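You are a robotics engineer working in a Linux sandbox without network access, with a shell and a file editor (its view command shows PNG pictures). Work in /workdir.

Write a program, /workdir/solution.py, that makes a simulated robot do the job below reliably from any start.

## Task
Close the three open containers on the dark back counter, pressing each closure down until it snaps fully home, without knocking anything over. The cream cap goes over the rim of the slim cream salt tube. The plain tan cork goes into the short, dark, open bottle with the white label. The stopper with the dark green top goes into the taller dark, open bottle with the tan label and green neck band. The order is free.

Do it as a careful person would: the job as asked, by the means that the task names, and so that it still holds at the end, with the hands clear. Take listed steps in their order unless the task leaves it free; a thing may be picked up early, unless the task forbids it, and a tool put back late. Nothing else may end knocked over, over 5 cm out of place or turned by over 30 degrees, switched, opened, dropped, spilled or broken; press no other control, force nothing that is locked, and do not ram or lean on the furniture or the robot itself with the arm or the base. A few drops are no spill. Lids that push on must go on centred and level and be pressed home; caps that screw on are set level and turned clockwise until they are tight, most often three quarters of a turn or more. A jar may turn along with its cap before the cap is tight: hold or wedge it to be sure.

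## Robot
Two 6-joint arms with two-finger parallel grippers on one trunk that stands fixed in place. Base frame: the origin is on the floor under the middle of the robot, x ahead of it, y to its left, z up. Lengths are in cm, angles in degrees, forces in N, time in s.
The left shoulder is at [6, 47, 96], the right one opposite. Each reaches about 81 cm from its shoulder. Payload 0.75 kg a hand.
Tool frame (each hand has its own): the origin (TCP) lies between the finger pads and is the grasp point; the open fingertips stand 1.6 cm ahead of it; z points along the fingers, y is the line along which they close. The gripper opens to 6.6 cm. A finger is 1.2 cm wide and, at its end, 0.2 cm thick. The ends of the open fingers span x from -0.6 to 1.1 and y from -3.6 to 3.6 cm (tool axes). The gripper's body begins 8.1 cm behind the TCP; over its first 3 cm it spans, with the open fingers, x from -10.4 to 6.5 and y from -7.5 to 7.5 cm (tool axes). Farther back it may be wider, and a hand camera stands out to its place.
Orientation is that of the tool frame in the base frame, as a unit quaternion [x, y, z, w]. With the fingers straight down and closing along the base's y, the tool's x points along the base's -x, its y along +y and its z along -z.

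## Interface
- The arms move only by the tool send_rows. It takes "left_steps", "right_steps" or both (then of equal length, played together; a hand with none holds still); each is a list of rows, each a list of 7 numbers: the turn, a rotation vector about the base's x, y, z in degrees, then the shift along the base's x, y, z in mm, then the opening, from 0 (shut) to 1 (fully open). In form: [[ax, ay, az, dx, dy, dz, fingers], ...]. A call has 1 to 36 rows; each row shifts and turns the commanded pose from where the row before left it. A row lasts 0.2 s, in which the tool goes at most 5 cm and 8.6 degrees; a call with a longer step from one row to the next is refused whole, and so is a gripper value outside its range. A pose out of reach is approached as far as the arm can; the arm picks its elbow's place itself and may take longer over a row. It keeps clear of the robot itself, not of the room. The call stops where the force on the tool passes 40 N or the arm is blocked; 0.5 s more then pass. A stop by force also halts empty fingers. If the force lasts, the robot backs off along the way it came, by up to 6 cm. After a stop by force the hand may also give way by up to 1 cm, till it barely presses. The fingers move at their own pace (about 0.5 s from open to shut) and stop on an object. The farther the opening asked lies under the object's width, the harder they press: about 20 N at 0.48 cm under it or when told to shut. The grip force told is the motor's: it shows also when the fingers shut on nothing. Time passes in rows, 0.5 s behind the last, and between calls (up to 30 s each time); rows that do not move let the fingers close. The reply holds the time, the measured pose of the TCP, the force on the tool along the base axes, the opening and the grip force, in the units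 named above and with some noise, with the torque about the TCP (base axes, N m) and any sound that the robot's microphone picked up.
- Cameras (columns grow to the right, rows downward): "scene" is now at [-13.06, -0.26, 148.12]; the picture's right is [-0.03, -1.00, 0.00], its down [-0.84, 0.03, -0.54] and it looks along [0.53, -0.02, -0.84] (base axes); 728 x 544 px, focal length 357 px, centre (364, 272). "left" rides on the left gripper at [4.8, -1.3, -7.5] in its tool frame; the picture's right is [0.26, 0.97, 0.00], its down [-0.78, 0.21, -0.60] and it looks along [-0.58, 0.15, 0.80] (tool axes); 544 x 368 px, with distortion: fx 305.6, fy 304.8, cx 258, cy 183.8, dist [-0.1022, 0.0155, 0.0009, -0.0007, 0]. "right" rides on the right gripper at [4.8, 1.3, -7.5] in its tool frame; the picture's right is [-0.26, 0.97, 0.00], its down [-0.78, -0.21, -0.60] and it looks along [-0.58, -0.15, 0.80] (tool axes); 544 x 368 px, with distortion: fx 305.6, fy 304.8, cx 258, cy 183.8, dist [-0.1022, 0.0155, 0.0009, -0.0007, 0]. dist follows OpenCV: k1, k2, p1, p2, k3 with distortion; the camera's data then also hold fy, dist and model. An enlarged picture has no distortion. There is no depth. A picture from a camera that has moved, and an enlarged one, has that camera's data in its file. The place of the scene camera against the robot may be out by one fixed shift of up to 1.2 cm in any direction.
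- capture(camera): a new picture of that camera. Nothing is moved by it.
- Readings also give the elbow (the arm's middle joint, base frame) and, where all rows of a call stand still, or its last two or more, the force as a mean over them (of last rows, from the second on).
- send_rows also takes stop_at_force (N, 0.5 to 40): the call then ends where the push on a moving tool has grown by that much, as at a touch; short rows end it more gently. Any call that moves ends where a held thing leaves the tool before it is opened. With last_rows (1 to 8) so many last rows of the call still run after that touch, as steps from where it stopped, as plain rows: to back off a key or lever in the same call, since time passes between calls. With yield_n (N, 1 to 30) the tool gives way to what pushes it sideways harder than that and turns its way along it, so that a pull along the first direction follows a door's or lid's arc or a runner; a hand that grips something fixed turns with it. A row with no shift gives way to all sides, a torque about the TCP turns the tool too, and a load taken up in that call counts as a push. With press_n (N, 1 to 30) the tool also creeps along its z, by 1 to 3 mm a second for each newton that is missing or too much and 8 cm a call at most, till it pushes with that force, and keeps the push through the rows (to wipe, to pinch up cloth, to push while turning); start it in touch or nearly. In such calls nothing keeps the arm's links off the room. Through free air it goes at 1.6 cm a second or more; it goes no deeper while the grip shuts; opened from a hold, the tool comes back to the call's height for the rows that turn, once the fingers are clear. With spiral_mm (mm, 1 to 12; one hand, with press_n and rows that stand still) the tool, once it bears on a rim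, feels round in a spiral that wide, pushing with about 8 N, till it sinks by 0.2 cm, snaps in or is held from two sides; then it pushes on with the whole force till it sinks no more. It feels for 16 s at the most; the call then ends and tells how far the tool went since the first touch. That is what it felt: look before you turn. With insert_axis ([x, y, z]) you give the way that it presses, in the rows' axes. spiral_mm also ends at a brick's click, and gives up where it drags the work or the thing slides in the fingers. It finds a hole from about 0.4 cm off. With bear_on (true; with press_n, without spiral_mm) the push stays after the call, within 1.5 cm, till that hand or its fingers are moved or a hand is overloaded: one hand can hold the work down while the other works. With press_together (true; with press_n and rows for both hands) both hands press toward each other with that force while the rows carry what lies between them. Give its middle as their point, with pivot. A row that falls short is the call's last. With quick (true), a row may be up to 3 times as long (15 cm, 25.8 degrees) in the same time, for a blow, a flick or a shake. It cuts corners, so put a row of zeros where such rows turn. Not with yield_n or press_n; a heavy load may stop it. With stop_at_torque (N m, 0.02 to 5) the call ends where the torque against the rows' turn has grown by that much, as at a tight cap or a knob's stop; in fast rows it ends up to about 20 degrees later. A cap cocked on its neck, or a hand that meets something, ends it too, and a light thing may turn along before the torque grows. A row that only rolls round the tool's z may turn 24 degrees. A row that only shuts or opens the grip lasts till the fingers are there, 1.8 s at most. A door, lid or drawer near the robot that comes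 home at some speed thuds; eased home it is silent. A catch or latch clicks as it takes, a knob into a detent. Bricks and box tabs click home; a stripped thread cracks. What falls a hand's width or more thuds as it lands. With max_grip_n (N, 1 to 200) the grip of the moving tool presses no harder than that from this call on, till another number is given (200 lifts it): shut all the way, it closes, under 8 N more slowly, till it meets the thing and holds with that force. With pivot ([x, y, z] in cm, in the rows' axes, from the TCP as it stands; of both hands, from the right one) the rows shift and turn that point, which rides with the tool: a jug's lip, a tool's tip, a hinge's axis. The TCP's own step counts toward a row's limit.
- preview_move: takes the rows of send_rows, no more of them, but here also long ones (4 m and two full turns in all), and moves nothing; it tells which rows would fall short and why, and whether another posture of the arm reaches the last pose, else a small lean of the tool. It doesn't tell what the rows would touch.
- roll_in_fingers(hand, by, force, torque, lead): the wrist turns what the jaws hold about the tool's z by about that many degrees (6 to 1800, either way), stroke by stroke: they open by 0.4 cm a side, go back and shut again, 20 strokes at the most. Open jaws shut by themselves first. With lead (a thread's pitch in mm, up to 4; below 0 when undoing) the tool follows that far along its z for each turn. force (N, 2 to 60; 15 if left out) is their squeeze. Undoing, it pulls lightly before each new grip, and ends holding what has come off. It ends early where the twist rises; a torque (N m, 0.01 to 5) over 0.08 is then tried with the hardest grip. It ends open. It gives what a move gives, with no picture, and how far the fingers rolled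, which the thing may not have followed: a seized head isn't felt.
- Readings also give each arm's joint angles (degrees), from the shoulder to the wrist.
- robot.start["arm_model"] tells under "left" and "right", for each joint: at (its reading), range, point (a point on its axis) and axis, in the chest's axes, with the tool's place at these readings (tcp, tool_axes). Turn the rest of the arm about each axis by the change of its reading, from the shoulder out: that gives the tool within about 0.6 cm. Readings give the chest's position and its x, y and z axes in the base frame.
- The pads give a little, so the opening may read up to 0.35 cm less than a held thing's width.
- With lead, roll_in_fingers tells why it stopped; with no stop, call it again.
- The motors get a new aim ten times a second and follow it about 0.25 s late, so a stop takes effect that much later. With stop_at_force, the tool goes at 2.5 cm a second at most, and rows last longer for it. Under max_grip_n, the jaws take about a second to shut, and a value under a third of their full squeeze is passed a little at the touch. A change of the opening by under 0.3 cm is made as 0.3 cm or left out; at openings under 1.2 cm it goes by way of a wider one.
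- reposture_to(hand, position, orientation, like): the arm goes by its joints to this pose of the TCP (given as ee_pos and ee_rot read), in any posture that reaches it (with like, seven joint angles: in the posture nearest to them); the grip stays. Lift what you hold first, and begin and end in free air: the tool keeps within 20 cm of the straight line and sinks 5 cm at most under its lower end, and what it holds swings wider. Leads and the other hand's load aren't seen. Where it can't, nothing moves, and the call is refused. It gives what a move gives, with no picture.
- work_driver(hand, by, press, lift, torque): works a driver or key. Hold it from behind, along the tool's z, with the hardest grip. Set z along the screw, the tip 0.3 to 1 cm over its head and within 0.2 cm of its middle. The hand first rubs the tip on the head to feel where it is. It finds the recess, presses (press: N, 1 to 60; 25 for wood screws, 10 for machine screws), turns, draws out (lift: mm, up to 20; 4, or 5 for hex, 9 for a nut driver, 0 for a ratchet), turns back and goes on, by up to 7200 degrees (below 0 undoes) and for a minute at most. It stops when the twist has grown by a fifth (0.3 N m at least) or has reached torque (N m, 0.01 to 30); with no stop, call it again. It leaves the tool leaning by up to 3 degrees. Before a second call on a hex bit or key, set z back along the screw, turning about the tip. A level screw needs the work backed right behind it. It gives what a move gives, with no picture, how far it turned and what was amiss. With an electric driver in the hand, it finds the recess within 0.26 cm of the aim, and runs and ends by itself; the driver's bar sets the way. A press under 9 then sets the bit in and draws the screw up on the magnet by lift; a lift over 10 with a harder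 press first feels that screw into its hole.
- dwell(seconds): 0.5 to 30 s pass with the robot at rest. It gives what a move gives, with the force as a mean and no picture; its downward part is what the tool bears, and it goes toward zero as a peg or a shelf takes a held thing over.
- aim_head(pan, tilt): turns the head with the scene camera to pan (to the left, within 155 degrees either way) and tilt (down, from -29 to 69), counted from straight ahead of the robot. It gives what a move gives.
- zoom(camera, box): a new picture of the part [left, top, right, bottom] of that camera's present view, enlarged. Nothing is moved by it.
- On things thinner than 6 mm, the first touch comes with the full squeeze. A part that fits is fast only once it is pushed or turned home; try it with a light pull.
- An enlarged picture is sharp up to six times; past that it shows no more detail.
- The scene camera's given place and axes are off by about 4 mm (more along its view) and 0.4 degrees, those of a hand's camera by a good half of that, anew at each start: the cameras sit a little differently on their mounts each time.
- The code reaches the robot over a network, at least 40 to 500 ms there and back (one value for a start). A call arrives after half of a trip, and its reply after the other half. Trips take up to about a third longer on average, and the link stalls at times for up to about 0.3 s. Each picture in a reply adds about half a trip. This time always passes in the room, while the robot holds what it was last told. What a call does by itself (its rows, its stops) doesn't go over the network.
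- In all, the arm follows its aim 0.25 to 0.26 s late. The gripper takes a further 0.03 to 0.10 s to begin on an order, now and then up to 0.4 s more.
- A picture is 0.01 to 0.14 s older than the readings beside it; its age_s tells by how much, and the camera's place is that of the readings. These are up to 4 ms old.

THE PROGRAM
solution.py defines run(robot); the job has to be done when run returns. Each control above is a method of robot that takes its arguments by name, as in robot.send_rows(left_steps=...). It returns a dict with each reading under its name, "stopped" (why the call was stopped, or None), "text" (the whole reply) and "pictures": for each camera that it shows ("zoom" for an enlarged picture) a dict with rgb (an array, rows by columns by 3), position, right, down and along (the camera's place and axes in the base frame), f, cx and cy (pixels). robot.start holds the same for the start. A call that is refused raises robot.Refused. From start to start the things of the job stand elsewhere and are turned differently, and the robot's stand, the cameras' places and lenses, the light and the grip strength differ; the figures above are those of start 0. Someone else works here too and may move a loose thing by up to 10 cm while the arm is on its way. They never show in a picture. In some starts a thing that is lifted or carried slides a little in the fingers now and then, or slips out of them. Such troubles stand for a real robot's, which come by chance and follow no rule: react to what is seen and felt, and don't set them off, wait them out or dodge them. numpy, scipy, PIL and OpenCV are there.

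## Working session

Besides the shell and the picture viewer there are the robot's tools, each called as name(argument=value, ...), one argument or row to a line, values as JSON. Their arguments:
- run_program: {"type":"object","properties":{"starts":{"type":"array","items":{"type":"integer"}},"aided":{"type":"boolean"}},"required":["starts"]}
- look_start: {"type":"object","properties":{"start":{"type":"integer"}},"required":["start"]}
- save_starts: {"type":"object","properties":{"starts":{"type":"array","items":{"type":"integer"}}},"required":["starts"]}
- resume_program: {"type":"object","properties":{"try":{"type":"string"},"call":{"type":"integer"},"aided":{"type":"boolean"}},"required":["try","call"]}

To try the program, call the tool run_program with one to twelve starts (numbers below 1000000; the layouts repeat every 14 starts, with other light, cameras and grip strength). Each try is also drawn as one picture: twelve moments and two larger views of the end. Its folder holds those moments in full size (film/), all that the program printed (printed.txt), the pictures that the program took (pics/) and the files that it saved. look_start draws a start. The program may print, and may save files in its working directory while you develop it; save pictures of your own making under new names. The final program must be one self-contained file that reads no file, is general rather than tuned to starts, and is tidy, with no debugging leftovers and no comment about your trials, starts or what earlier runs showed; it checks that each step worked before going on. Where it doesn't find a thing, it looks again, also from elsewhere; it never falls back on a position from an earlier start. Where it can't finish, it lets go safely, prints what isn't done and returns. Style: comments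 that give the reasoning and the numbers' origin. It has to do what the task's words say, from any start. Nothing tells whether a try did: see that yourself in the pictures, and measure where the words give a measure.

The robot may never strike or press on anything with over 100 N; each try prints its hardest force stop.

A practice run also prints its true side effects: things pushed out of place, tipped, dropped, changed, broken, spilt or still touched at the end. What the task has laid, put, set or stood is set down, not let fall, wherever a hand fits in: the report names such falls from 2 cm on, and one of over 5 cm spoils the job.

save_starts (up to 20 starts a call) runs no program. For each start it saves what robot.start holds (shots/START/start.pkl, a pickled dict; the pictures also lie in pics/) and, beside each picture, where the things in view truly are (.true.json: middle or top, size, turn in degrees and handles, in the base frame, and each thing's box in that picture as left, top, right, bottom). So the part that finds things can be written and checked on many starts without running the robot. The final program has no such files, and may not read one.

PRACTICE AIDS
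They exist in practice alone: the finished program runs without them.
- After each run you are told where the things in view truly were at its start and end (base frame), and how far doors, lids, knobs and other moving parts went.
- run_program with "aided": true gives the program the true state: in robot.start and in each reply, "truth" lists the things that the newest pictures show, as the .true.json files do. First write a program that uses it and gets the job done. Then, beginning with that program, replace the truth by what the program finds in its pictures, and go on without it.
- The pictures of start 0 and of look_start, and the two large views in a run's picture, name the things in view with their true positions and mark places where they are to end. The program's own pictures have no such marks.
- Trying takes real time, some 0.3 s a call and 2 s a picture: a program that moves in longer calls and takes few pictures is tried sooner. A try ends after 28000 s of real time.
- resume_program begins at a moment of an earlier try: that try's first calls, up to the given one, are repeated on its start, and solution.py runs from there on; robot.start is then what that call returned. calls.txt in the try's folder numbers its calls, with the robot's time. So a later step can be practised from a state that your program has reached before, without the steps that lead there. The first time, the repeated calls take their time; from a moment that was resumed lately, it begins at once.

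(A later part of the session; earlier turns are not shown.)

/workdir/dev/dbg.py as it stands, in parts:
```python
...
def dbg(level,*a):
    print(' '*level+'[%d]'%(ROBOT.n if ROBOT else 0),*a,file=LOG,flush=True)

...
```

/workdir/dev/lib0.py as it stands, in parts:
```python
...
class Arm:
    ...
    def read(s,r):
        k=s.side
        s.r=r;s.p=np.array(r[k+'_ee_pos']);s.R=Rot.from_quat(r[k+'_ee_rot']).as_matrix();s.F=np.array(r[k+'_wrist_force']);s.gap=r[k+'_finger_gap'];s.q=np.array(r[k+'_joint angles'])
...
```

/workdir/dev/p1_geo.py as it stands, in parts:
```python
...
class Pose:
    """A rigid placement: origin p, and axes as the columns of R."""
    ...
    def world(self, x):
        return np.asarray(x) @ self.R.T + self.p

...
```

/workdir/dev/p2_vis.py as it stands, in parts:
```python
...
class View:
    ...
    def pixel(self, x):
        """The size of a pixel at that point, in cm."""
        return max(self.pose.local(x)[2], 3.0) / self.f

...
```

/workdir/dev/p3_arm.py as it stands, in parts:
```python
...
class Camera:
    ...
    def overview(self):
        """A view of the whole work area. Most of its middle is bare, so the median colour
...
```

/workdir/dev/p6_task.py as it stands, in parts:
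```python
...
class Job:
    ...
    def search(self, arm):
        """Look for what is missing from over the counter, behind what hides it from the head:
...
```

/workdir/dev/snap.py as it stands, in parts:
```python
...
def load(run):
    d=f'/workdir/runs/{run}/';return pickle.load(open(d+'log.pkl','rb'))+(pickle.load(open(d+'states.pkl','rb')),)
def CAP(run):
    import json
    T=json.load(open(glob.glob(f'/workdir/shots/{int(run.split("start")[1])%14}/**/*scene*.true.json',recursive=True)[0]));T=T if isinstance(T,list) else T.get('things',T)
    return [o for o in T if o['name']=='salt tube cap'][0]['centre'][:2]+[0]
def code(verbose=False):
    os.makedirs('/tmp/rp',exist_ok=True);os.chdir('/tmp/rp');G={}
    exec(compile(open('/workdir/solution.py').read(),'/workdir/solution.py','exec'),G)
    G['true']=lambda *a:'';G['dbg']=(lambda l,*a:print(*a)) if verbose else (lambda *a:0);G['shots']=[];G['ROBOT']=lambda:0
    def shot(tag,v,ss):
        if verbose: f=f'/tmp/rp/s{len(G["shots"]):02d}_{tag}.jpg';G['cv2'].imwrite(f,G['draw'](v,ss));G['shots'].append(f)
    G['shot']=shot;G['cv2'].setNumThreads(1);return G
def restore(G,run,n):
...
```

```bash
cd /workdir/dev; cat p6_task.py; cat dbg.py; cat x4.py; cat xb.py
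```

```text
# ----------------------------------------------------------------- the job

class Job:
    def __init__(self, robot):
        self.link = Link(robot)
        self.scene = Scene(self.link)
        self.things = self.scene.things
        self.snapped = set()
        ROBOT.scene = self.scene  #D

    def attempt(self, step, *arguments):
        """Take a step, and tell whether it worked."""
        try:
            step(*arguments)
        except Setback as setback:
            print(f"Setback: {setback}")
            dbg(0, 'SETBACK', setback)  #D
            self.scene.mishaps += [arm.pose for arm in self.scene.arms]
            return False
        return True

    def still_open(self):
        """A closure rests 1 mm short of home till it snaps, so the sound counts as well."""
        return [name for name in PAIRS
                if name not in self.snapped or self.scene.depth(name) < HOME - 0.3]

    # Looking round

    @staticmethod
    def park_pose(arm):
        """Higher than the bottles, out of the head's view, and facing the work."""
        return Pose([23, 26 * arm.side, HIGH + 2], tool_axes(-50 * arm.side, 0))

    def begin(self):
        scene = self.scene
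        for arm in scene.arms:
            arm.go(self.park_pose(arm))
        views = [camera.overview() for camera in scene.cameras]
        for name in SHAPES:
            scene.find(name, views[:1], standing)
        scene.calibrate(views)
        scene.find_cooler()
        scene.map_clutter(views[0])
        if scene.missing():
            self.survey()

    def survey(self):
        """Draw both hands back and see where everything is."""
        scene = self.scene
        for arm in scene.arms:
            self.park(arm)
        views = [camera.overview() for camera in scene.cameras]
        scene.update(views)
        scene.map_clutter(views[0])
        for arm in scene.arms:
            self.attempt(self.search, arm)
            self.park(arm)

    def search(self, arm):
        """Look for what is missing from over the counter, behind what hides it from the head:
        across it, toward its back, and out to this arm's side."""
        for x, y, yaw in (38, 14, -90), (30, 8, 0), (34, 2, 90):
            planner = Planner(self.scene, arm)
            pose = Pose([x, y * arm.side, HIGH], tool_axes(yaw * arm.side, 0))
            if self.scene.missing() and planner.risk(pose) < 1.5:
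                dbg(0, 'SEARCH', arm.name, self.scene.missing())  #D
                self.travel(planner, pose)
                views = [arm.overview()]
                for name in self.scene.missing():
                    self.scene.find(name, views)

    # Getting about

    def travel(self, planner, goal):
        """Go to the goal, looking round every 12 cm or 45 degrees. Stops and gives False if
        something has been moved."""
        cost, poses = planner.route(goal)
        if cost >= BARRED:
            raise Setback(f"the {planner.arm.name} hand has no clear way")
        for start, end in itertools.pairwise(poses):
            shift, turn = start.way_to(end)
            count = int(np.ceil(max(norm(shift) / 12, np.degrees(norm(turn)) / 45) - 0.01))
            for k in range(count):
                planner.arm.go(start.toward(end, (k + 1) / count))
                if not self.scene.watch(planner.arm, planner.closure):
                    return False
        return True

    def approach(self, arm, name, best):
        """Stand off from the pose that the Planner method best picks, and give that pose."""
        for _ in range(5):
            planner = Planner(self.scene, arm, name)
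            cost, goal = best(planner)
            dbg(0, best.__name__[5:].upper(), name, arm.name, '%.2f' % cost, goal and yt(goal.R))  #D
            if cost >= BARRED:
                raise Setback(f"the {arm.name} hand has no room to work on the {name}")
            if self.travel(planner, stand_off(goal)):
                return goal
        raise Setback("things keep being moved")

    def rise(self, arm):
        """Go straight up, clear of whatever the fingers are at."""
        if not arm.held and arm.opening == 0 and arm.gap > 0.5:
            arm.set_gap(min(arm.gap + 2, arm.OPEN))
        tip = arm.pose.world(Gripper.TIP)
        free = [t.distance(tip) for t in self.things.values() if t is not arm.held]
        if min(free + [tip[2] - COUNTER_Z]) < 5:
            arm.move(STAND_OFF * UP, np.zeros(3), 1.0)

    def park(self, arm):
        """The way is not watched, so it goes high over anything that may have been moved."""
        if norm(arm.pose.p - self.park_pose(arm).p) > 4:
            self.rise(arm)
            for pose in Planner(self.scene, arm).route(self.park_pose(arm), HIGH)[1][1:]:
                arm.go(pose)
            if not arm.held:
                arm.set_gap(arm.OPEN)

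    # Taking a closure up and putting it down

    def sight_closure(self, arm, closure):
        view = arm.look(closure.middle, 5)
        seen = self.scene.align(arm, view, 1.0, slack(0.4, 0.5))
        if closure not in seen:
            raise Setback(f"the {closure.name} is not under the hand")
        self.scene.fit(view, closure, 0.3, play(closure))
        dbg(1, 'pick look', closure.middle, closure.pose.z, true(closure.name)); shot('pick', view, self.scene.sights(view))  #D

    def pick(self, arm, name, best):
        axes = self.approach(arm, name, best).R
        if self.things[name].lean > 45:  # just how it lies shows only from close by
            self.scene.inspect(arm, self.things[name], resting(name))
            axes = self.approach(arm, name, best).R
        closure = self.things[name]

        def aim():
            return grasp_pose(closure, axes).world(Gripper.TIP)

        arm.set_gap(wide_gap(closure))
        self.sight_closure(arm, closure)
        arm.go(arm.above(grasp_pose(closure, axes), 2.5), 1.0)
        self.sight_closure(arm, closure)
        for hover in (1.4, 0.12, 0.12, 0.12):
            free = arm.lower(Gripper.TIP, aim(), 0.15, hover)
            self.sight_closure(arm, closure)
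            miss = norm(arm.pose.world(Gripper.TIP) - aim())
            if miss < 0.3 or not free:
                break
        dbg(1, 'pick miss', arm.pose.world(Gripper.TIP) - aim())  #D
        if miss > 0.55:  # half a finger's width
            raise Setback(f"the fingers did not get round the {name}")
        arm.set_gap(0)
        dbg(1, 'gap', arm.gap)  #D
        if abs(arm.gap + 0.15 - 2 * closure.shape.radius) > 0.35:  # the pads give up to 0.35 cm
            self.let_go(arm, closure)
            raise Setback(f"the fingers missed the {name}")
        arm.held = closure
        arm.learn()
        arm.grip.p[1] = 0  # the jaws centre it
        self.rise(arm)
        self.sight_grip(arm)

    def sight_grip(self, arm):
        """See how the closure sits in the fingers, where it may have slid or swivelled."""
        closure, tip = arm.held, Pose(Gripper.TIP)
        view = arm.look(closure.middle, 3.5)
        for swivel in np.radians([0, 15, -15, 30, -30]):
            closure.pose = arm.pose @ tip.moved(0, [0, swivel, 0]) @ tip.inv() @ arm.grip
            for reach in 1.2, 0.3:
                self.scene.fit(view, closure, reach, slack(0.3, 4))
            dbg(1, 'held %.2f' % self.scene.sight(view, closure).support(), arm.grip.p, arm.grip.z, arm.pose.local(closure.pose.p), closure.pose.z @ arm.pose.R, '%.1f' % closure.lean, true(closure.name)); shot('held', view, [self.scene.sight(view, closure)])  #D
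            if self.scene.sight(view, closure).support() > 0.62:  # a good fit has over 0.75
                return arm.learn()
        arm.carry()
        raise Setback(f"the {closure.name} sits badly in the fingers")

    def let_go(self, arm, closure):
        """On the counter, a closure may then settle any way up, so it has to be found anew."""
        arm.held = None
        if self.scene.depth(closure.name) < STARTED:
            del self.things[closure.name]
        arm.set_gap(wide_gap(closure))

    def put_down(self, arm):
        """Lower the held closure till the counter bears it with about 5 N."""
        closure = arm.held
        goal = self.approach(arm, closure.name, Planner.best_rest)
        arm.go(arm.above(goal, 3), 1.0)
        low = arm.pose.local(closure.lowest())
        arm.lower(low, goal.world(low), 0.3, 0.7)
        arm.press(low, 1.3, arm.drag + 5)
        self.let_go(arm, closure)

    # Closing a container

    def fit_mouth(self, arm, container, near, far, reach):
        """Fit the held closure against its container in a view of the hand and one of the
        head. Tells whether both bear the result out."""
        scene, closure = self.scene, arm.held
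        scene.fit(near, closure, reach, slack(0.2, 2))
        scene.fit(far, container, reach, play(container))
        arm.learn()
        for span in reach, 0.25:
            # The glass has outlines within its outline, so from the hand alone it fits at more
            # than one distance. Hence all shifts of the hand are tried on both views together.
            shifts = cube(span, 0.08)
            scores = -0.03 * norm(shifts / span) ** 2
            for view, thing, sign in (near, container, -1), (far, closure, 1):
                sight = scene.sight(view, thing)
                if len(sight.points):
                    scores += scan(sight, sign * shifts, 0.06) * ramp(len(sight.points), 5, 50)
            arm.pose = arm.pose.moved(shifts[scores.argmax()])
            arm.carry()
            sights = [scene.sight(v, t) for v in (near, far) for t in (container, closure)]
            refine(sights, {arm: slack(0.2, 0.7), closure: slack(0.2, 2),
                            container: slack([0.1, 0.1, 0], 0)}, 0.12)
            arm.learn()
        self.last = sights  #D
        dbg(1, 'mouth', *['%.2f/%d' % (s.support(), len(s.points)) for s in sights], 'st', closure.pose.p - container.top, 'lean%.1f' % closure.lean, 'grip', arm.grip.p, 'err', arm.shift_error); shot('mh', near, sights); shot('ms', far, sights)  #D
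        # A closure shows over 0.8 of its outline, or 0.65 against a dark background from
        # afar; the faint glass, over 0.55. A fit that is 2 mm off shows about 0.3.
        return (sights[0].support() > 0.45 and sights[1].support() > 0.7
                and (sights[3].support() > 0.55 or len(sights[3].points) < 25))

    def sight_mouth(self, arm, container, reach):
        middle = (container.top + arm.held.middle) / 2
        radius = 2.7 + norm(container.top - middle)
        views = arm.look(middle, radius), self.scene.head.look(middle, radius + 1)
        if not any(self.fit_mouth(arm, container, *views, r) for r in (reach, 1.2)):
            raise Setback(f"the {arm.held.name} is not clearly seen over its container")

    def enter(self, arm):
        """Get the held closure started on its container. The fit has 0.5 mm of play and the
        hand strays by as much, so it may land on the rim. Sliding it from there would tip the
        container along, so it is lifted and aimed again."""
        name = arm.held.name
        axes = self.approach(arm, name, Planner.best_place).R
        container = self.things[PAIRS[name]]
        self.sight_grip(arm)
        self.sight_mouth(arm, container, 1.2)
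        arm.go(arm.above(upright_pose(arm.grip, axes, container.top), 2.8), 1.0)
        self.sight_mouth(arm, container, 0.8)
        arm.go_on(arm.above(upright_pose(arm.grip, axes, container.top), 1.5))
        arm.lower(arm.grip.p, container.top, 0.15, 0.8)
        for _ in range(5):
            self.sight_mouth(arm, container, 0.5)
            if arm.held.lean > 6:  # it has turned in the fingers, and would jam
                break
            if self.scene.depth(name) > STARTED or arm.drop_in(arm.grip.p, container.top):
                self.sight_mouth(arm, container, 0.5)
                off = norm((arm.held.pose.p - container.top)[:2])
                if self.scene.depth(name) > STARTED and off < 0.3:
                    dbg(0, 'IN', name)  #D
                    return
                break
            dbg(0, 'RIM', name)  #D
        raise Setback(f"the {name} would not go on")

    def put_on(self, arm, name):
        self.pick(arm, name, Planner.best_pick)
        closure = arm.held
        for _ in range(4):
            if self.attempt(self.enter, arm) or self.link.snapped:
                # Past 25 N the closure would only slide in the fingers.
                self.attempt(arm.press, arm.grip.p, HOME - self.scene.depth(name) + 0.5, 25)
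                dbg(0, 'PRESSED', name, self.link.snapped, '%.2f' % self.scene.depth(name))  #D
                self.let_go(arm, closure)
            if not arm.held:
                return
            self.rise(arm)

    def recover(self, arm, name):
        """Put a badly lying closure elsewhere; one on its head gets as far as its side."""
        self.pick(arm, name, Planner.best_recovery)
        self.put_down(arm)

    def push(self, arm, name):
        """Press a closure home with the shut fingertips: a tight one slides in a grip."""
        axes = self.approach(arm, name, Planner.best_push).R
        closure = self.things[name]
        self.sight_closure(arm, closure)
        arm.go(arm.above(push_pose(closure, axes), 2.8), 1.0)
        self.sight_closure(arm, closure)
        arm.lower(PUSHER, closure.top, 0.15, 1.0)
        self.sight_closure(arm, closure)
        arm.set_gap(0)
        arm.lower(PUSHER, closure.top, 0.1, 0.3)
        if norm((arm.pose.world(PUSHER) - closure.top)[:2]) > 0.5:
            raise Setback(f"the fingers are not over the {name}")
        arm.press(PUSHER, HOME - self.scene.depth(name) + 1.2, 36)  # the arm stops itself at 40 N
        dbg(0, 'PRESSED', name, self.link.snapped, '%.2f' % (self.things[PAIRS[name]].top[2] + closure.shape.height - arm.pose.world(PUSHER)[2]))  #D

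    def advance(self, name):
        """Take the next step with this closure, by the hand that is better placed for it."""
        if name not in self.things or PAIRS[name] not in self.things:
            raise Setback(f"the {name} or its container is not in sight")
        ways = [(Planner.best_pick, self.put_on), (Planner.best_recovery, self.recover)]
        if self.scene.depth(name) > STARTED:
            ways = [(Planner.best_push, self.push)]
        for best, step in ways:
            cost, arm = cheapest((best(Planner(self.scene, arm, name))[0], arm)
                                 for arm in self.scene.arms if not arm.held)
            if cost < BARRED:
                return step(arm, name)
        raise Setback(f"neither hand can get at the {name}")

    def tidy(self):
        """Leave both hands empty and drawn back, and the scene freshly seen."""
        for _ in range(4):
            for arm in self.scene.arms:
                if arm.held and self.attempt(self.rise, arm):
                    self.attempt(self.put_down, arm)
            if self.attempt(self.survey) and not any(arm.held for arm in self.scene.arms):
                return

    def work(self):
        """Each closure gets 8 rounds; a fall on its head uses three, and a push one more."""
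        rounds = dict.fromkeys(PAIRS, 8)
        if not self.attempt(self.begin):
            self.attempt(self.begin)
        while names := [name for name in self.still_open() if rounds[name] > 0]:
            name = max(names, key=rounds.get)
            rounds[name] -= 1 if name in self.things else 3
            self.link.snapped = False
            self.attempt(self.advance, name)
            if self.link.snapped:
                self.snapped.add(name)
            self.tidy()


def run(robot):
    job = Job(robot)
    job.work()
    for name in job.still_open():
        print(f"Not done: the {name} is not snapped home on its container.")
    if not job.still_open():
        print("All three closures have snapped home.")
import pickle,time
LOG=open('dbg.txt','w');ROBOT=None
def dbg(level,*a):
    print(' '*level+'[%d]'%(ROBOT.n if ROBOT else 0),*a,file=LOG,flush=True)

np.set_printoptions(precision=2,suppress=True,linewidth=200)
class Rec:
    def __init__(s,robot):
        s._r=robot;s.start=robot.start;s.Refused=robot.Refused;s.log=[];s.T=tru(robot.start);s.n=0;s.scene=None;s.states=[]
    def __getattr__(s,n):
        if n.startswith('__'): raise AttributeError(n)
        def f(**kw):
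            s.n+=1
            if n=='zoom': s.states.append(state(s.scene,s.n))
            r=getattr(s._r,n)(**kw);s.log.append((n,kw,r));s.T.update(tru(r))
            ex=[l for l in r['text'].split('\n') if not l.startswith(('t:','left_','right_','chest','head pan','left joints','right joints'))]
            if ex and n not in('zoom','capture'): dbg(0,'#',n,ex)
            return r
        return f
    def save(s): pickle.dump((s.start,s.log),open('log.pkl','wb'));pickle.dump(s.states,open('states.pkl','wb'))
def tkey(o):
    n=o['name']
    if n=='salt tube': return 'tube'
    if n=='salt tube cap': return 'cap'
    if n=='gin bottle' and 'size' in o:
        h=max(o['size'])
        return 'short' if h<18 else ('tall' if h<22 else None)
    if n=='gin bottle stopper': return 'cork' if min(o['size'])<2.6 else 'stopper'
def tru(r): return {tkey(o):o for o in r.get('truth',[]) if tkey(o)}
def draw(view,sights,scale=1):
    im=(255*((view.rgb[:,:,::-1]-8)/255.)**.7).astype(np.uint8)
    im=cv2.resize(im,None,fx=scale,fy=scale,interpolation=cv2.INTER_CUBIC)
    for s in sights:
        if s.view is view and len(s.points):
            for u,v in (s.outline()[1]+.5)*scale-.5: cv2.circle(im,(int(u*16),int(v*16)),10,(0,255,0),-1,cv2.LINE_AA,4)
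    return im
def true(*ks): return ' '.join(f"{k}{ROBOT.T[k]['centre']}t{ROBOT.T[k].get('tilt')}" for k in ks if k in ROBOT.T)
def shot(tag,v,ss): cv2.imwrite(f'd{ROBOT.n:03d}_{tag}.jpg',draw(v,ss))
def yt(R): z=R[:,2];return '%d/%d'%(round(np.degrees(np.arctan2(z[1],z[0]))),round(np.degrees(np.arccos(-z[2]))))
def run(robot):
    global ROBOT
    ROBOT=robot=Rec(robot)
    try: run2(robot)
    finally: robot.save()

def state(sc,n):
    import sys
    f=sys._getframe();st=[];loc={}
    while f:
        st.append(f.f_code.co_name)
        for k in('arm','closure','container'):
            if k not in loc and hasattr(f.f_locals.get(k),'name'): loc[k]=f.f_locals[k].name
        f=f.f_back
    P=lambda p:p and (p.p.copy(),p.R.copy())
    return dict(n=n,stack=st[3:14],loc=loc,head=(P(sc.head.pose),sc.head.counter_colour),clutter=np.int8(sc.clutter.data),things={k:P(t.pose) for k,t in sc.things.items()},
      arms=[dict(poses={k:P(getattr(a,k)) for k in('pose','read','command','mount','grip')},held=a.held and a.held.name,**{k:np.copy(getattr(a,k)) if getattr(a,k) is not None else None for k in('gap','shift_error','wrist_error','counter_colour')}) for a in sc.arms])
TUBES=[[47.9, 2.4], [42.1, -0.4], [38.8, 9.7], [43.1, -2.8], [43.1, 1.5], [42.9, 3.4], [33.1, -0.8], [32.2, -1.2], [31.8, 3.2], [37.6, -1.4], [41.3, -15.1], [46.7, 5.3], [37.1, -9.4], [35.3, 13.7]]

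PLAN={0:'drop0',1:'drop1',2:'push',3:'drop2',4:'far',5:'near',6:'drop0',7:'drop1',8:'drop0',9:'drop2',10:'push',11:'drop0',12:'far',13:'drop1'}
def mode():
    return PLAN[int(np.argmin(norm(np.array(TUBES)-X['tube'])))]
X={}
def once(k):
    new=k not in X;X[k]=1;return new
def drop(arm):
    dbg(0,'XDROP',arm.held.name,arm.held.middle)
    ROBOT.send_rows(**{arm.name+'_steps':[[0]*6+[.8]]*4});arm.send([arm.STILL]*2)
b0=Job.begin
def begin(s): b0(s);X['tube']=np.array(ROBOT.T['tube']['centre'][:2]);dbg(0,'MODE',mode())
Job.begin=begin
g0=Job.sight_grip
def sg(s,arm):
    n=arm.held.name;first=once('g'+n)
    if (mode()=='drop0' or mode()=='drop2' and not first) and once('d'+n): drop(arm)
    g0(s,arm)
Job.sight_grip=sg
w0=Scene.watch;RNG=np.random.default_rng(1)
def watch(s,arm,w):
    import sys
    pl=sys._getframe(1).f_locals['planner']
    if arm.held and mode()=='drop1' and once('d'+arm.held.name): drop(arm)
    if mode() in('far','near') and pl.closure:
        t=pl.container if arm.held else pl.closure
        if once('m'+t.name):
            for _ in range(99):
                d=about_up(RNG.uniform(0,360))[:,0]*(RNG.uniform(4,10) if mode()=='far' else RNG.uniform(.8,3))
                if all(o is t or norm((o.middle-t.middle-d)[:2])>o.shape.radius+t.shape.radius+1 for o in s.things.values()): break
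            t.pose=t.pose.moved(d);dbg(0,'XMOVE',t.name,d)
    return w0(s,arm,w)
Scene.watch=watch
p0=Arm.press
def press(s,pt,travel,limit):
    if mode()=='push' and s.held: travel=0.4
    p0(s,pt,travel,limit)
Arm.press=press
# build solution.py with an experiment file appended instead of run()
import sys,subprocess
subprocess.run(['python3','/workdir/dev/build.py']);s=open('/workdir/solution.py').read()
open('/workdir/solution.py','w').write(s+'\n'+open(sys.argv[1]).read())
```

```bash
cd /workdir/dev; cat clr.py; python3 clr.py 023 2>&1 | tail -30; ls ../runs | tail -12; grep -n "^\[4[2-6][0-9]\]\|^ \[4[2-6][0-9]\]" ../runs/023_start34/dbg.txt | cut -c1-220 | head -40
```

```text
# true clearance of hand+links along the logged path, per obstacle
from snap import *
import json
G=code();Pose=G['Pose'];Rot=G['Rotation']
for d in sorted(glob.glob(f'/workdir/runs/{sys.argv[1]}_*'),key=lambda x:int(x.split('start')[1])):
    if not os.path.exists(d+'/log.pkl'): continue
    run=d.split('/')[-1];st,log,states=load(run);cap=np.array(CAP(run));O={}
    T={}
    for f in glob.glob(f'/workdir/shots/{int(run.split("start")[1])%14}/**/*.true.json',recursive=True):
        t=json.load(open(f));T.update({(o['name'],)+tuple(o['centre']):o for o in (t if isinstance(t,list) else t.get('things',t)) if 'centre' in o})
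    def cyl(c,r,z0,z1): h,a=G['lattice'](np.linspace(z0,z1,6),np.radians(range(0,360,20))).reshape(-1,2).T;return np.c_[c[0]+r*np.cos(a),c[1]+r*np.sin(a),h]
    O['glass']=np.vstack([cyl(cap+[x,y,0],3.8,74,z) for x,y,z in[(14,19.6,86.5),(14,28,82.8),(14,36,86.5),(22.5,10.1,82.8),(22.5,18.4,86.5)]])
    O['syrup']=np.vstack([cyl(cap+[13,-22,0],3.6,74,88),cyl(cap+[13,-22,0],1.6,88,95.5)])
    F=G['filled'];O['door']=F((11,-68,76),(11,-29,120),2)+cap;O['handle']=F((7.7,-31.7,92),(7.7,-30.7,107),1)+cap;O['shelf']=F((22,-29,123),(22,50,126),2)+cap
    S=[s for s in states if len(s['things'])==6 and np.any(s['arms'][1]['wrist_error'])];off=S[0]['things']['cap'][0]*[1,1,0]-cap
    best={};last={};k=0
    for n,(c,kw,r) in enumerate(log,1):
        if c!='send_rows' or n<S[0]['n']: continue
        s=([x for x in states if x['n']>n+1] or states[-1:])[0];side='left' if 'left_steps' in kw else 'right';a=s['arms'][side=='right']
        sh=np.add(st['arm_model'][side]['point'][1],st['chest position']);rd=Pose(r[side+'_ee_pos'],Rot.from_quat(r[side+'_ee_rot']).as_matrix())
        p=rd.moved(a['shift_error']-off,a['wrist_error']@G['Posture'](sh,rd).axes[3:]);q=last.get(side,p);last[side]=p
        v=53.3+8-cap[1]+r['right_elbow'][1]
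        if v<best.get('wall',(99,))[0]: best['wall']=(v,n,side[0])
        ob=dict(O);ob.update({t:G['Thing'](t,Pose(*s['things'][t]).moved(-off)).skin() for t in('tall','short','tube') if t in s['things'] and np.linalg.norm(s['things'][t][0]+[0,0,G['SHAPES'][t].height]-off-p.p)>5})
        m=int(np.linalg.norm(p.p-q.p)/2+np.linalg.norm(q.way_to(p)[1])*6)+1
        for i in range(m):
            x=q.toward(p,(i+1)/m);g=G['Gripper'](x,r[side+'_finger_gap']);po=G['Posture'](sh,x)
            for name,pts in ob.items():
                v=min(g.distance(pts).min(),po.distance(pts).min())
                if v<best.get(name,(99,))[0]: best[name]=(v,n,side[0])
    print(run,off[:2].round(1),' '.join('%s %.1f[%d%s]'%(k,*v) for k,v in sorted(best.items(),key=lambda e:e[1]) if v[0]<4))
023_start28 [-1.  -0.3] short 1.2[232l] tube 1.6[586l] tall 2.8[91r]
023_start29 [-0.8 -0.1] tall 0.3[300r] handle 1.8[375r] tube 2.1[132l] short 2.4[40l] door 3.7[375r]
023_start34 [-0.5  0. ] glass -1.5[455l] syrup -0.0[898r] tall 0.5[732r] tube 0.7[757r] short 0.9[470l]
023_start39 [-0.8  0.2] tube 1.4[841l] short 1.7[189l] tall 1.9[80l]
021_start150
021_start153
022_start28
022_start29
022_start30
022_start32
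022_start33
022_start34
023_start28
023_start29
023_start34
023_start39
387: [423] align left ['short 0.55', 'cork 0.69']
389: [423] pick look [31.02 10.42 75.5 ] [-0.  0. -1.] cork[31.6, 10.5, 75.5]t180
396: [429] align left ['short 0.52', 'cork 0.64']
398: [429] pick look [31.02 10.42 75.5 ] [-0.  0. -1.] cork[31.6, 10.5, 75.5]t180
399: [429] pick miss [ 0.   -0.12 -0.03]
400: [430] gap 2.24
401: [432] held 0.99 [-1.3   0.   -0.19] [ 0.7  -0.01  0.72] [-1.32  0.06 -0.18] [ 0.71 -0.02  0.71] 179.0 cork[31.6, 10.4, 75.5]t180
402:[432] REST cork left 25.89 -144/34
403: [432] route 79.7 [30. 10. 80.] [ 30.  10. 105.] [38.  8. 82.] [38.  8. 82.]
404: [435] align left ['short 0.64']
406: [438] align left ['short 0.49']
408: [441] align left []
410: [444] align left ['short 0.54']
412: [447] align left ['short 0.61']
414: [450] align left []
416:[451] # send_rows ['stops so far: 1, the hardest at 45 N', 'stopped in row 5 (left hand): the force on the tool passed its limit at 45 N (the readings are from after the stop); the commanded pose is now the measured 
417:[451] SETBACK stopped in row 5 (left hand): the force on the tool passed its limit at 45 N (the readings are from after the stop); the commanded pose is now the measured one
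418:[451] REST cork left 31.68 -144/34
419: [451] route 32.8 [39.  6. 84.] [39.  6. 84.] [38.  8. 82.] [38.  8. 82.]
420:[452] # send_rows ['stops so far: 1, the hardest at 45 N']
421: [454] align left []
423:[455] # send_rows ['stops so far: 1, the hardest at 45 N']
425:[456] # send_rows ['stops so far: 1, the hardest at 45 N']
427:[457] # send_rows ['stops so far: 1, the hardest at 45 N']
429:[458] # send_rows ['stops so far: 1, the hardest at 45 N']
431:[459] # send_rows ['stops so far: 1, the hardest at 45 N']
433:[460] # send_rows ['stops so far: 1, the hardest at 45 N']
435:[461] # send_rows ['stops so far: 1, the hardest at 45 N']
437:[462] # send_rows ['stops so far: 1, the hardest at 45 N']
439:[463] # send_rows ['stops so far: 1, the hardest at 45 N']
441:[464] # send_rows ['stops so far: 1, the hardest at 45 N']
443:[465] # send_rows ['stops so far: 1, the hardest at 45 N']
445:[466] # send_rows ['stops so far: 1, the hardest at 45 N']
447:[467] # send_rows ['stops so far: 1, the hardest at 45 N']
449:[468] # send_rows ['stops so far: 1, the hardest at 45 N']
451:[469] # send_rows ['stops so far: 1, the hardest at 45 N']
```

```bash
cd /workdir/dev; cat snap.py; cat > u11.py <<'E'
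from snap import *
G=code();run='023_start34';st,log,states=load(run)
s=[x for x in states if x['n']<=450][-1]
print(s['n'],CAP(run))
c=s['clutter'].astype(float)
import collections
top={}
for x,y,z in c: top[(x,y)]=max(top.get((x,y),0),z)
for x in range(70,19,-2): print('%3d'%x,''.join('%3d'%(top[(x,y)]-74) if (x,y) in top else '  .' for y in range(48,-49,-2)))
print('   ',''.join('%3d'%y for y in range(48,-49,-2)))
print({k:v[0].round(1) for k,v in s['things'].items()})
E
python3 u11.py; ls ../runs/023_start34/film
```

```text
# states.pkl per run: scene state before each zoom; restore() rebuilds it under the present code
import sys,pickle,os,glob,numpy as np,functools
sys.path.insert(0,'/workdir/dev')
STATE='''
def state(sc,n):
    import sys
    f=sys._getframe();st=[];loc={}
    while f:
        st.append(f.f_code.co_name)
        for k in('arm','closure','container'):
            if k not in loc and hasattr(f.f_locals.get(k),'name'): loc[k]=f.f_locals[k].name
        f=f.f_back
    P=lambda p:p and (p.p.copy(),p.R.copy())
    return dict(n=n,stack=st[2:10],loc=loc,head=(P(sc.head.pose),sc.head.counter_colour),clutter=np.int8(sc.clutter.data),things={k:P(t.pose) for k,t in sc.things.items()},
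      arms=[dict(poses={k:P(getattr(a,k)) for k in('pose','read','command','mount','grip')},held=a.held and a.held.name,**{k:np.copy(getattr(a,k)) if getattr(a,k) is not None else None for k in('gap','shift_error','wrist_error','counter_colour')}) for a in sc.arms])
'''
def make(run):
    from replay import replay
    out=[]
    def hook(G):
        exec(STATE,G);S=[];i0=G['Scene'].__init__;l0=G['Camera'].look
        def init(s,r): i0(s,r);S.append(s)
        def look(s,*a): out.append(G['state'](S[0],G['ROBOT'].n+1));return l0(s,*a)
        G['Scene'].__init__=init;G['Camera'].look=look
    replay(run,hook);pickle.dump(out,open(f'/workdir/runs/{run}/states.pkl','wb'))
@functools.lru_cache(1)
def load(run):
    d=f'/workdir/runs/{run}/';return pickle.load(open(d+'log.pkl','rb'))+(pickle.load(open(d+'states.pkl','rb')),)
def CAP(run):
    import json
    T=json.load(open(glob.glob(f'/workdir/shots/{int(run.split("start")[1])%14}/**/*scene*.true.json',recursive=True)[0]));T=T if isinstance(T,list) else T.get('things',T)
    return [o for o in T if o['name']=='salt tube cap'][0]['centre'][:2]+[0]
def code(verbose=False):
    os.makedirs('/tmp/rp',exist_ok=True);os.chdir('/tmp/rp');G={}
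    exec(compile(open('/workdir/solution.py').read(),'/workdir/solution.py','exec'),G)
    G['true']=lambda *a:'';G['dbg']=(lambda l,*a:print(*a)) if verbose else (lambda *a:0);G['shots']=[];G['ROBOT']=lambda:0
    def shot(tag,v,ss):
        if verbose: f=f'/tmp/rp/s{len(G["shots"]):02d}_{tag}.jpg';G['cv2'].imwrite(f,G['draw'](v,ss));G['shots'].append(f)
    G['shot']=shot;G['cv2'].setNumThreads(1);return G
def restore(G,run,n):
    start,log,states=load(run);s=[x for x in states if x['n']==n][0];P=lambda p:p and G['Pose'](*p)
    class R:
        Refused=ValueError;i=0
        def __getattr__(r,k):
            def f(**kw): r.i+=1;assert log[r.i-1][0]==k and log[r.i-1][1].get('camera')==kw.get('camera'),(k,r.i);return log[r.i-1][2]
            return f
    r=R();r.start=start;job=G['Job'](r);r.i=n-1;sc=job.scene;job.r=r;job.s=s
    sc.head.pose,sc.head.counter_colour=P(s['head'][0]),s['head'][1];sc.clutter=G['KDTree'](s['clutter'])
    sc.things.update({k:G['Thing'](k,P(p)) for k,p in s['things'].items()})
    sc.spots={k:sc.things[k].pose.p for k in G['PAIRS'] if k in sc.things and sc.things[k].pose.p[2]<75}
    job.cap=np.array(CAP(run));sc.cooler=job.cap+[11,-29,0]
    for a,d in zip(sc.arms,s['arms']):
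        for k,v in d.items(): setattr(a,k,np.copy(v) if isinstance(v,np.ndarray) else v)
        for k,v in d['poses'].items(): setattr(a,k,P(v))
        a.gap=float(a.gap);a.held=d['held'] and sc.things[d['held']];a.posture=G['Posture'](a.shoulder,a.read)
    job.arm=s['loc'].get('arm') and sc.arms[s['loc']['arm']=='right']
    job.truth=lambda:functools.reduce(lambda a,b:{**a,**b},[G['tru'](x) for x in [start]+[l[2] for l in log[:r.i]]])
    return job
if __name__=='__main__':

    list(map(make,[d.split('/')[-1] for a in sys.argv[1:] for d in glob.glob(f'/workdir/runs/{a}*')]))
450 [38.0, -2.0, 0]
 70  38 14 10 12 14 14 10 38 38 38 38 38 38 38 38 38 38 38 38 38 38  . 38 38  .  . 38  6  8 38 38 38 38 38 38  .  .  . 38 38 38 38 10 10 38 38 38 38 38
 68  38 16 12 12 16  . 12 12 38 38 38 38 38 38 38 38 38 38 14  .  .  4 38 38  .  . 38  8 10 38 38 38  .  .  .  .  .  . 38 38 38 38 12 12 38 38 38 38 38
 66   . 38 18 14 16 18 14 12 38 38 38 38 38 38 38 38 38 38 14  .  .  6 38  .  .  . 38 10 38 38 38 38  .  .  .  .  .  4 38 38 38 38 14 38 38 38 38 38  8
 64   .  . 20 16 16 18  . 14 38 38 38 38 38 38 38 38 38 10 16 38  .  8 38  .  .  . 38 12 38 38 38 38  .  .  .  .  4 38 38 38 38 14 14 38 38 38 38 38  .
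 62   .  .  . 20 16 18 20 20 16 38 38 38 38 38 38 38 38 12 18 38  .  . 38  .  .  . 38 14 14 38 38  .  .  .  .  .  6 38 38 38 38 16 38 38 38 38 38  .  .
 60  12  4  .  . 18  . 22  6 18  .  . 38 38 38 38 38 38  . 38  .  .  . 38  .  .  .  . 16 38 38  .  .  .  .  .  . 10 38 38  . 18 18 38 38 38 38 38  4  4
 58  12  6  6  . 24  .  . 24 20 20  . 38 38 38 38 38 38  .  .  .  .  .  .  .  .  .  .  .  .  .  .  .  .  .  .  . 38 38 38 38 20 38 38 38 38 38  4  6  6
 56   8 14  8  6  4 24  . 24 10 20  . 38 38 38  . 38 38  .  .  .  .  .  .  .  .  .  .  .  .  .  .  .  .  .  . 12 38 38  6 38 20 38 38 38 38  .  8  8  6
 54   . 18 16 10  . 26  4  . 26 26  4  4 38 38  . 38 38  .  .  .  .  .  .  .  .  .  .  .  .  .  .  .  .  .  . 14 38 38 38 22 38 38 38 38 38 10  . 10  .
 52   . 22 18 12 12  8 26  .  . 14  .  .  . 38 38  .  .  .  .  .  .  .  .  .  .  .  .  .  .  .  .  .  .  .  . 38 38 38 24 24 38 38 38 38  4  .  .  .  .
 50  10  . 14 20 14  6 30  .  . 30 26  .  . 38 38  .  .  .  .  .  .  .  .  .  .  .  .  .  .  .  .  .  .  . 18 38 38 38 26 26 38 38 38 22 14  .  .  . 10
 48   . 12  4 16  6 16 12 30  .  . 32  .  .  .  .  .  .  .  .  .  .  .  .  .  .  .  .  .  .  .  .  .  .  . 20 38 38 38 28 38  . 38 38 16  4  .  . 12 10
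 46   .  4  6 28 24 18 10  .  .  .  .  .  .  .  .  .  .  .  .  .  .  .  .  .  .  .  .  .  .  .  .  .  .  .  .  .  .  .  . 38  .  .  .  6  6  4 30 12 14
 44   .  4  6  8 30 26  .  .  .  .  .  .  .  .  .  .  .  .  .  .  .  .  .  .  .  .  .  .  .  .  .  .  .  .  .  .  .  .  .  .  .  .  .  8  6  4 16 16  .
 42   .  .  . 18 12 22  .  .  .  .  .  .  .  .  .  .  .  .  .  .  .  .  .  .  .  .  .  .  .  .  .  .  .  .  .  .  .  .  .  .  .  .  . 10  8 18  .  .  .
 40   .  .  .  .  .  .  .  .  .  .  .  .  .  .  .  .  .  .  .  .  .  .  .  .  .  .  .  .  .  .  .  .  .  .  .  .  .  .  .  .  .  .  . 10 20  .  .  .  .
 38   .  .  .  .  .  .  .  .  .  .  .  .  .  .  .  .  .  .  .  .  .  .  .  .  .  .  .  .  .  .  .  .  .  .  .  .  .  .  .  .  .  .  .  .  .  .  .  .  .
 36   .  .  .  .  .  .  .  .  .  .  .  .  .  .  .  .  .  .  .  .  .  .  .  .  .  .  .  .  .  .  .  .  .  .  .  .  .  .  .  .  .  .  .  .  .  .  .  .  .
 34   .  .  .  .  .  .  .  .  .  .  .  .  .  .  .  .  .  .  .  .  .  .  .  .  .  .  .  .  .  .  .  .  .  .  .  .  .  .  .  .  .  .  .  .  .  .  .  .  .
 32   .  .  .  .  .  .  .  .  .  .  .  .  .  .  .  .  .  .  .  .  .  .  .  .  .  .  .  .  .  .  .  .  .  .  .  .  .  .  .  .  .  .  .  .  .  .  .  .  .
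 30   .  .  .  .  .  .  .  .  .  .  .  .  .  .  .  .  .  .  .  .  .  .  .  .  .  .  .  .  .  .  .  .  .  .  .  .  .  .  .  .  .  .  .  .  .  .  .  .  .
 28   .  .  .  .  .  .  .  .  .  .  .  .  .  .  .  .  .  .  .  .  .  .  .  .  .  .  .  .  .  .  .  .  .  .  .  .  .  .  .  .  .  .  .  .  .  .  .  .  .
 26   .  .  .  .  .  .  .  .  .  .  .  .  .  .  .  .  .  .  .  .  .  .  .  .  .  .  .  .  .  .  .  .  .  .  .  .  .  .  .  .  .  .  .  .  .  .  .  .  .
 24   4  4  4  4  4  4  4  4  4  4  4  4  4  4  4  4  4  4  4  .  .  .  .  .  .  .  .  .  .  .  .  .  .  .  .  .  .  .  .  .  .  .  .  .  .  .  .  .  .
 22   8  8  8  8  8  8  8  8  8  8  8  8  8  8  8  8  8  8  8  6  6  6  6  6  6  6  6  6  6  6  6 38 38  6  6  6  6  6  6  6  6  6  6  6  6  6  6  6  6
 20   .  .  .  .  .  .  .  .  .  .  .  .  .  .  .  .  .  .  .  .  .  .  .  .  .  . 10  .  .  .  .  .  .  .  .  .  .  .  .  .  .  .  .  .  .  .  .  .  .
     48 46 44 42 40 38 36 34 32 30 28 26 24 22 20 18 16 14 12 10  8  6  4  2  0 -2 -4 -6 -8-10-12-14-16-18-20-22-24-26-28-30-32-34-36-38-40-42-44-46-48
{'tall': array([ 31.7, -20.5,  74. ]), 'short': array([31.1, 17.7, 74. ]), 'tube': array([32.5, -1. , 74. ]), 'cork': array([39.6,  8.9, 83.3]), 'stopper': array([ 27.9, -17. ,  77. ]), 'cap': array([32.5, -1. , 81.1])}
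00_0s.png
01_45s.png
02_82s.png
03_151s.png
04_250s.png
05_390s.png
06_533s.png
07_733s.png
08_905s.png
09_1114s.png
10_1310s.png
11_1595s.png
```

```bash
cd /workdir/dev; cat > u12.py <<'E'
import re,glob,sys,numpy as np
np.set_printoptions(precision=2,suppress=True)
V=lambda s:np.array(s.split(),float)
for d in sorted(sum([glob.glob(f'/workdir/runs/{a}_*') for a in sys.argv[1:]],[])):
    try: L=open(d+'/dbg.txt').read().split('\n')
    except: continue
    out='';last=None;dr=None
    for l in L:
        m=re.search(r'PLACE (\w+) (\w+) \S+ (\S+)',l)
        if m: out+=f'\n{d[-12:]:>12} {m[1][:4]} {m[2][0]} {m[3]:8}'
        m=re.search(r'lower miss\S+ \[(.*?)\]',l)
        if m: last=V(m[1])
        m=re.search(r' drop \[(.*?)\]',l)
        if m: dr=V(m[1])
        m=re.search(r'\] (RIM|IN) ',l)
        if m and dr is not None: out+=' %s(%d,%d)'%(m[1][0],*np.round(dr[:2]*100));dr=None
    print(out[1:])
E
python3 u12.py 018 019 021 022 023
```

```text
/018_start10 cork l -85/21   I(-13,-3)
/018_start10 stop r 85/22    I(7,0)
/018_start10 cap r 80/11    I(-12,-14)
s/018_start2 cork l -50/11   I(-2,7)
s/018_start2 stop l -74/30   I(-3,10)
s/018_start2 cap l -159/21  R(8,-9) I(-10,9)
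s/018_start3 cork l -145/20  I(4,-4)
s/018_start3 stop r 72/20   
s/018_start3 stop r 120/21  
s/018_start3 stop r 120/21  
s/018_start3 stop r 120/21  
s/018_start3 cap r 105/20   R(1,-3) I(-14,-11)
s/018_start3 stop r -48/11   R(-7,0) R(-5,-3) R(19,8) R(12,11) I(-1,6)
s/018_start4 cork l -48/21   I(-2,7)
s/018_start4 stop l -86/40   R(-11,-10) R(-11,8) R(23,-1) R(-8,-1) R(-3,-11)
s/018_start4 stop l -72/40   R(-8,-2) I(-9,13)
s/018_start4 cap l -99/19   I(-16,20)
s/018_start6 cork l -130/11  I(-8,11)
s/018_start6 stop r 138/10   I(2,3)
s/018_start6 cap r 136/20   R(-5,3) R(8,18) I(-3,-15)
s/018_start8 cork l -73/33   R(19,-16) R(14,-11) I(-8,0)
s/018_start8 cap l -160/21  I(-5,1)
s/018_start8 stop r 136/11   I(-6,4)
/019_start11 cork l -75/33   I(-11,7)
/019_start11 stop l -86/39   I(0,-2)
/019_start11 cap l -87/20   R(0,-11) R(1,-1) I(-8,8)
/019_start12 cork l -73/31   I(4,9)
/019_start12 stop r 61/40    R(-6,5) I(-1,-6)
/019_start12 cap r -177/20  I(-10,-5)
/019_start13 cork l -52/11   I(-11,7)
/019_start13 stop l -85/39   I(8,-3)
/019_start13 cap l -122/30  I(-29,25)
s/019_start3 cork l -122/22  I(-12,3)
s/019_start3 stop r -45/21   R(-1,15) I(-2,-3)
s/019_start3 cap r 112/21   I(-22,-4)
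s/019_start5 cork l 80/11    I(-11,-4)
s/019_start5 stop r 100/11   I(1,0)
s/019_start5 cap l -109/21  R(11,-10) I(-13,-6)
s/019_start7 cork l -147/12  I(3,0)
s/019_start7 stop r 65/11    R(14,5) I(-2,-4)
s/019_start7 cap r 133/21   R(-6,9) I(-15,-9)
s/019_start9 cork l -60/12   I(-12,1)
s/019_start9 stop r -33/21   I(4,-7)
s/019_start9 cap r 133/20   I(-3,-5)
021_start140 cork l -72/10   I(1,1)
021_start140 stop r -79/11   I(1,-8)
021_start140 cap r 83/31    I(-25,-31)
021_start141 cork l 57/21    I(-18,0)
021_start141 stop r 99/11    R(14,19) R(4,10) I(2,-5)
021_start141 cap l -99/21  
021_start142 cork l 64/12    I(-11,-3)
021_start142 stop l -73/30   R(3,-11) R(13,6) R(6,-16) I(4,8)
021_start142 cap l -101/21  I(-15,14)
021_start144 cork l 59/21    I(-1,10)
021_start144 stop l -85/39   I(7,-1)
021_start144 cap l -75/20   I(-10,13)
021_start146 cork l -151/11  I(-11,1)
021_start146 stop r 133/20  
021_start146 stop r 84/20   
021_start146 stop r -178/19 
021_start146 stop r 48/20    R(9,-8) I(4,9)
021_start146 cap r 134/20   I(-16,-17)
021_start148 cork l -48/22   I(1,7)
021_start148 stop r 126/10   I(6,6)
021_start148 cap l -168/20  R(5,-25) I(-12,5)
021_start150 cork l -121/21  R(15,-24) I(-5,6)
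021_start150 stop r 61/21    I(1,-1)
021_start150 cap r -82/30   I(-22,-17)
021_start153 cork l -47/11   I(-16,4)
021_start153 stop l -84/39   I(9,-4)
021_start153 cap l -108/31  I(5,-4)
/022_start28 cork l -77/11   R(-8,-5) R(-1,-15) R(-2,9) I(2,6)
/022_start29 cork l 56/21   
/022_start29 stop r 50/11   
/022_start29 cap l -100/21 
/022_start30 cork l -75/10   I(4,8)
/022_start30 stop l -74/30   I(-3,11)
/022_start30 cap l -149/21  R(3,-2) I(-25,5)
/022_start32 cork l 59/21   
/022_start32 cork l 59/21    I(-5,-3)
/022_start32 stop l -73/40  
/022_start32 stop l -73/40   I(-4,9)
/022_start32 cap l -88/21  
/022_start32 cap l -88/21   R(-2,0) I(-21,12)
/022_start33 cork l 59/11   
/022_start33 cork l 59/11    R(1,2) I(1,-2)
/022_start33 stop r 100/11  
/022_start33 stop r 100/11   R(16,18) R(-7,-6) I(-7,-6)
/022_start33 cap l -123/20  R(1,-6) I(-9,6)

/023_start28 cork l -54/11   I(1,4)
/023_start28 cap l -99/30   R(15,-13) R(-6,2) R(5,7) R(18,-5) R(1,-7)
/023_start28 cap l -98/29   R(9,-4) R(-7,12) R(6,-6) R(16,-2) R(5,-16)
/023_start28 cap l -74/29   I(-10,10)
/023_start29 cork l 59/20   
/023_start29 stop r 100/11  
/023_start29 cap l -100/21 
/023_start29 stop r 60/39   
/023_start29 stop r 60/39    I(3,-7)
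/023_start34 cap r 168/21   R(5,8)
/023_start34 cap r 95/21    I(3,-10)
/023_start34 cork l -96/81   I(-7,1)
/023_start34 stop r 84/56    I(2,-9)
/023_start39 stop l -120/71 
/023_start39 stop l -120/71 
/023_start39 stop l -120/71 
/023_start39 stop l -120/71 
/023_start39 stop l -108/65  R(-14,-5) I(-2,2)
```

```bash
cd /workdir/dev; cat > u13.py <<'E'
from snap import *
G=code();Pose=G['Pose'];Rot=G['Rotation']
np.set_printoptions(precision=1,suppress=True)
for d in sorted(glob.glob('/workdir/runs/02[23]_*')+glob.glob('/workdir/runs/019_*')):
    if not os.path.exists(d+'/log.pkl'): continue
    run=d.split('/')[-1];st,log,states=load(run);ok=(99,);bad=[]
    for n,(c,kw,r) in enumerate(log,1):
        if c!='send_rows': continue
        side='left' if 'left_steps' in kw else 'right'
        rd=Pose(r[side+'_ee_pos'],Rot.from_quat(r[side+'_ee_rot']).as_matrix())
        C=rd.world(G['Gripper'].CORNERS);D=G['box_distance'](C,(-50,-70,0),(18,70,83.3))
        if "robot's body" in r['text'] or 'short by' in r['text']: bad.append((n,round(D.min(),1),int(D.argmin()-1)//27,C[D.argmin()],G['yt'](rd.R),[l for l in r['text'].split('\n') if 'short by' in l][0][-60:]))
        elif D.min()<ok[0]: ok=(round(D.min(),1),n,C[D.argmin()])
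    print(run,'ok min',ok)
    for b in bad[:4]: print('   ',*b)
E
python3 u13.py
```

```text
019_start11 ok min (np.float64(9.6), 43, array([27.5,  4.6, 84.3]))
019_start12 ok min (np.float64(1.2), 114, array([18. , -4.1, 84.5]))
019_start13 ok min (np.float64(0.9), 116, array([16. ,  1.1, 84.2]))
019_start3 ok min (np.float64(8.3), 44, array([26.1,  4.9, 85.4]))
019_start5 ok min (np.float64(10.0), 41, array([28. , 14. , 84.3]))
019_start7 ok min (np.float64(10.0), 50, array([27. ,  7.1, 87.6]))
019_start9 ok min (np.float64(14.4), 46, array([32.4,  6.8, 84.7]))
022_start28 ok min (np.float64(5.5), 660, array([ 22.2, -10.8,  86.9]))
022_start29 ok min (np.float64(2.1), 1053, array([19.7, -6.1, 84.5]))
    453 9.7 0 [27.6 10.3 84.8] 107/47 end (1 is at the shoulder); short by 0.3 cm and 0.0 degrees)
    596 9.8 0 [27.7  9.9 84.5] 108/45 end (1 is at the shoulder); short by 0.3 cm and 0.0 degrees)
022_start30 ok min (np.float64(2.9), 104, array([19.4,  0.9, 85.9]))
022_start32 ok min (np.float64(4.3), 129, array([21.6, -0.3, 85.6]))
022_start33 ok min (np.float64(9.8), 330, array([27.1, 12. , 86.8]))
022_start34 ok min (np.float64(6.7), 1040, array([24.5, -5.3, 84.9]))
023_start28 ok min (np.float64(12.5), 270, array([29.6,  5. , 87.9]))
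023_start29 ok min (np.float64(-0.5), 653, array([12.9, 26.3, 82.8]))
    197 -1.1 2 [10.5 21.8 82.2] -27/34 ould meet the robot's body; short by 0.3 cm and 0.0 degrees)
    421 -1.0 2 [13.1 25.9 82.3] -30/34 ould meet the robot's body; short by 0.9 cm and 1.0 degrees)
    466 -1.1 2 [13.3 26.5 82.2] -33/34 ould meet the robot's body; short by 0.8 cm and 0.0 degrees)
    520 -0.6 1 [15.6 18.7 82.7] -29/35 ould meet the robot's body; short by 0.9 cm and 0.0 degrees)
023_start34 ok min (np.float64(-1.3), 503, array([15.6, -3.8, 82. ]))
    186 -1.0 2 [17.   0.5 82.3] 36/36 ould meet the robot's body; short by 0.5 cm and 0.0 degrees)
    228 -1.0 2 [13.6 -8.5 82.3] -33/33 ould meet the robot's body; short by 0.6 cm and 0.0 degrees)
    512 -1.3 2 [12.5 -7.6 82. ] -37/35 ould meet the robot's body; short by 0.5 cm and 0.0 degrees)
    652 -1.1 2 [13.1 -7.9 82.2] -32/34 ould meet the robot's body; short by 0.6 cm and 1.0 degrees)
023_start39 ok min (np.float64(-0.9), 398, array([16.5,  1.8, 82.4]))
    274 -1.0 2 [16.4  3.2 82.3] 25/35 ould meet the robot's body; short by 0.9 cm and 1.0 degrees)
    400 -1.1 2 [16.8  1.8 82.2] 22/36 ould meet the robot's body; short by 0.9 cm and 1.0 degrees)
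```

```bash
cd /workdir/dev; cat > u14.py <<'E'
from snap import *
G=code();cv2=G['cv2'];ims=[]
for run in sys.argv[1:]:
    st,log,states=load(run)
    n=[s['n'] for s in states if 'survey' in s['stack'] and 'overview' in s['stack']][0]
    j=restore(G,run,n);sc=j.scene;v=sc.head.overview()
    colour = G['opponent'](np.log(cv2.GaussianBlur(v.rgb, (0, 0), 1.2)))
    rough = cv2.GaussianBlur(G['norm'](colour - cv2.GaussianBlur(colour, (0, 0), 3)), (0, 0), 4)
    bare = (rough < 0.028) & (abs(colour - v.rig.counter_colour) < (0.75, 0.18, 0.12)).all(2)
    im=G['draw'](v,[]);cs,_=cv2.findContours(np.uint8(~bare),cv2.RETR_LIST,cv2.CHAIN_APPROX_NONE);cv2.drawContours(im,cs,-1,(0,0,255),1)
    ims.append(im[:im.shape[0]*2//3]);print(im.shape,v.pixel(G['MIDDLE']))
cv2.imwrite('/workdir/dev/m.png',np.vstack(ims))
E
python3 u14.py 023_start34 023_start29
```

```text
(544, 728, 3) 0.14452236282251943
(544, 728, 3) 0.1445359638336354
```

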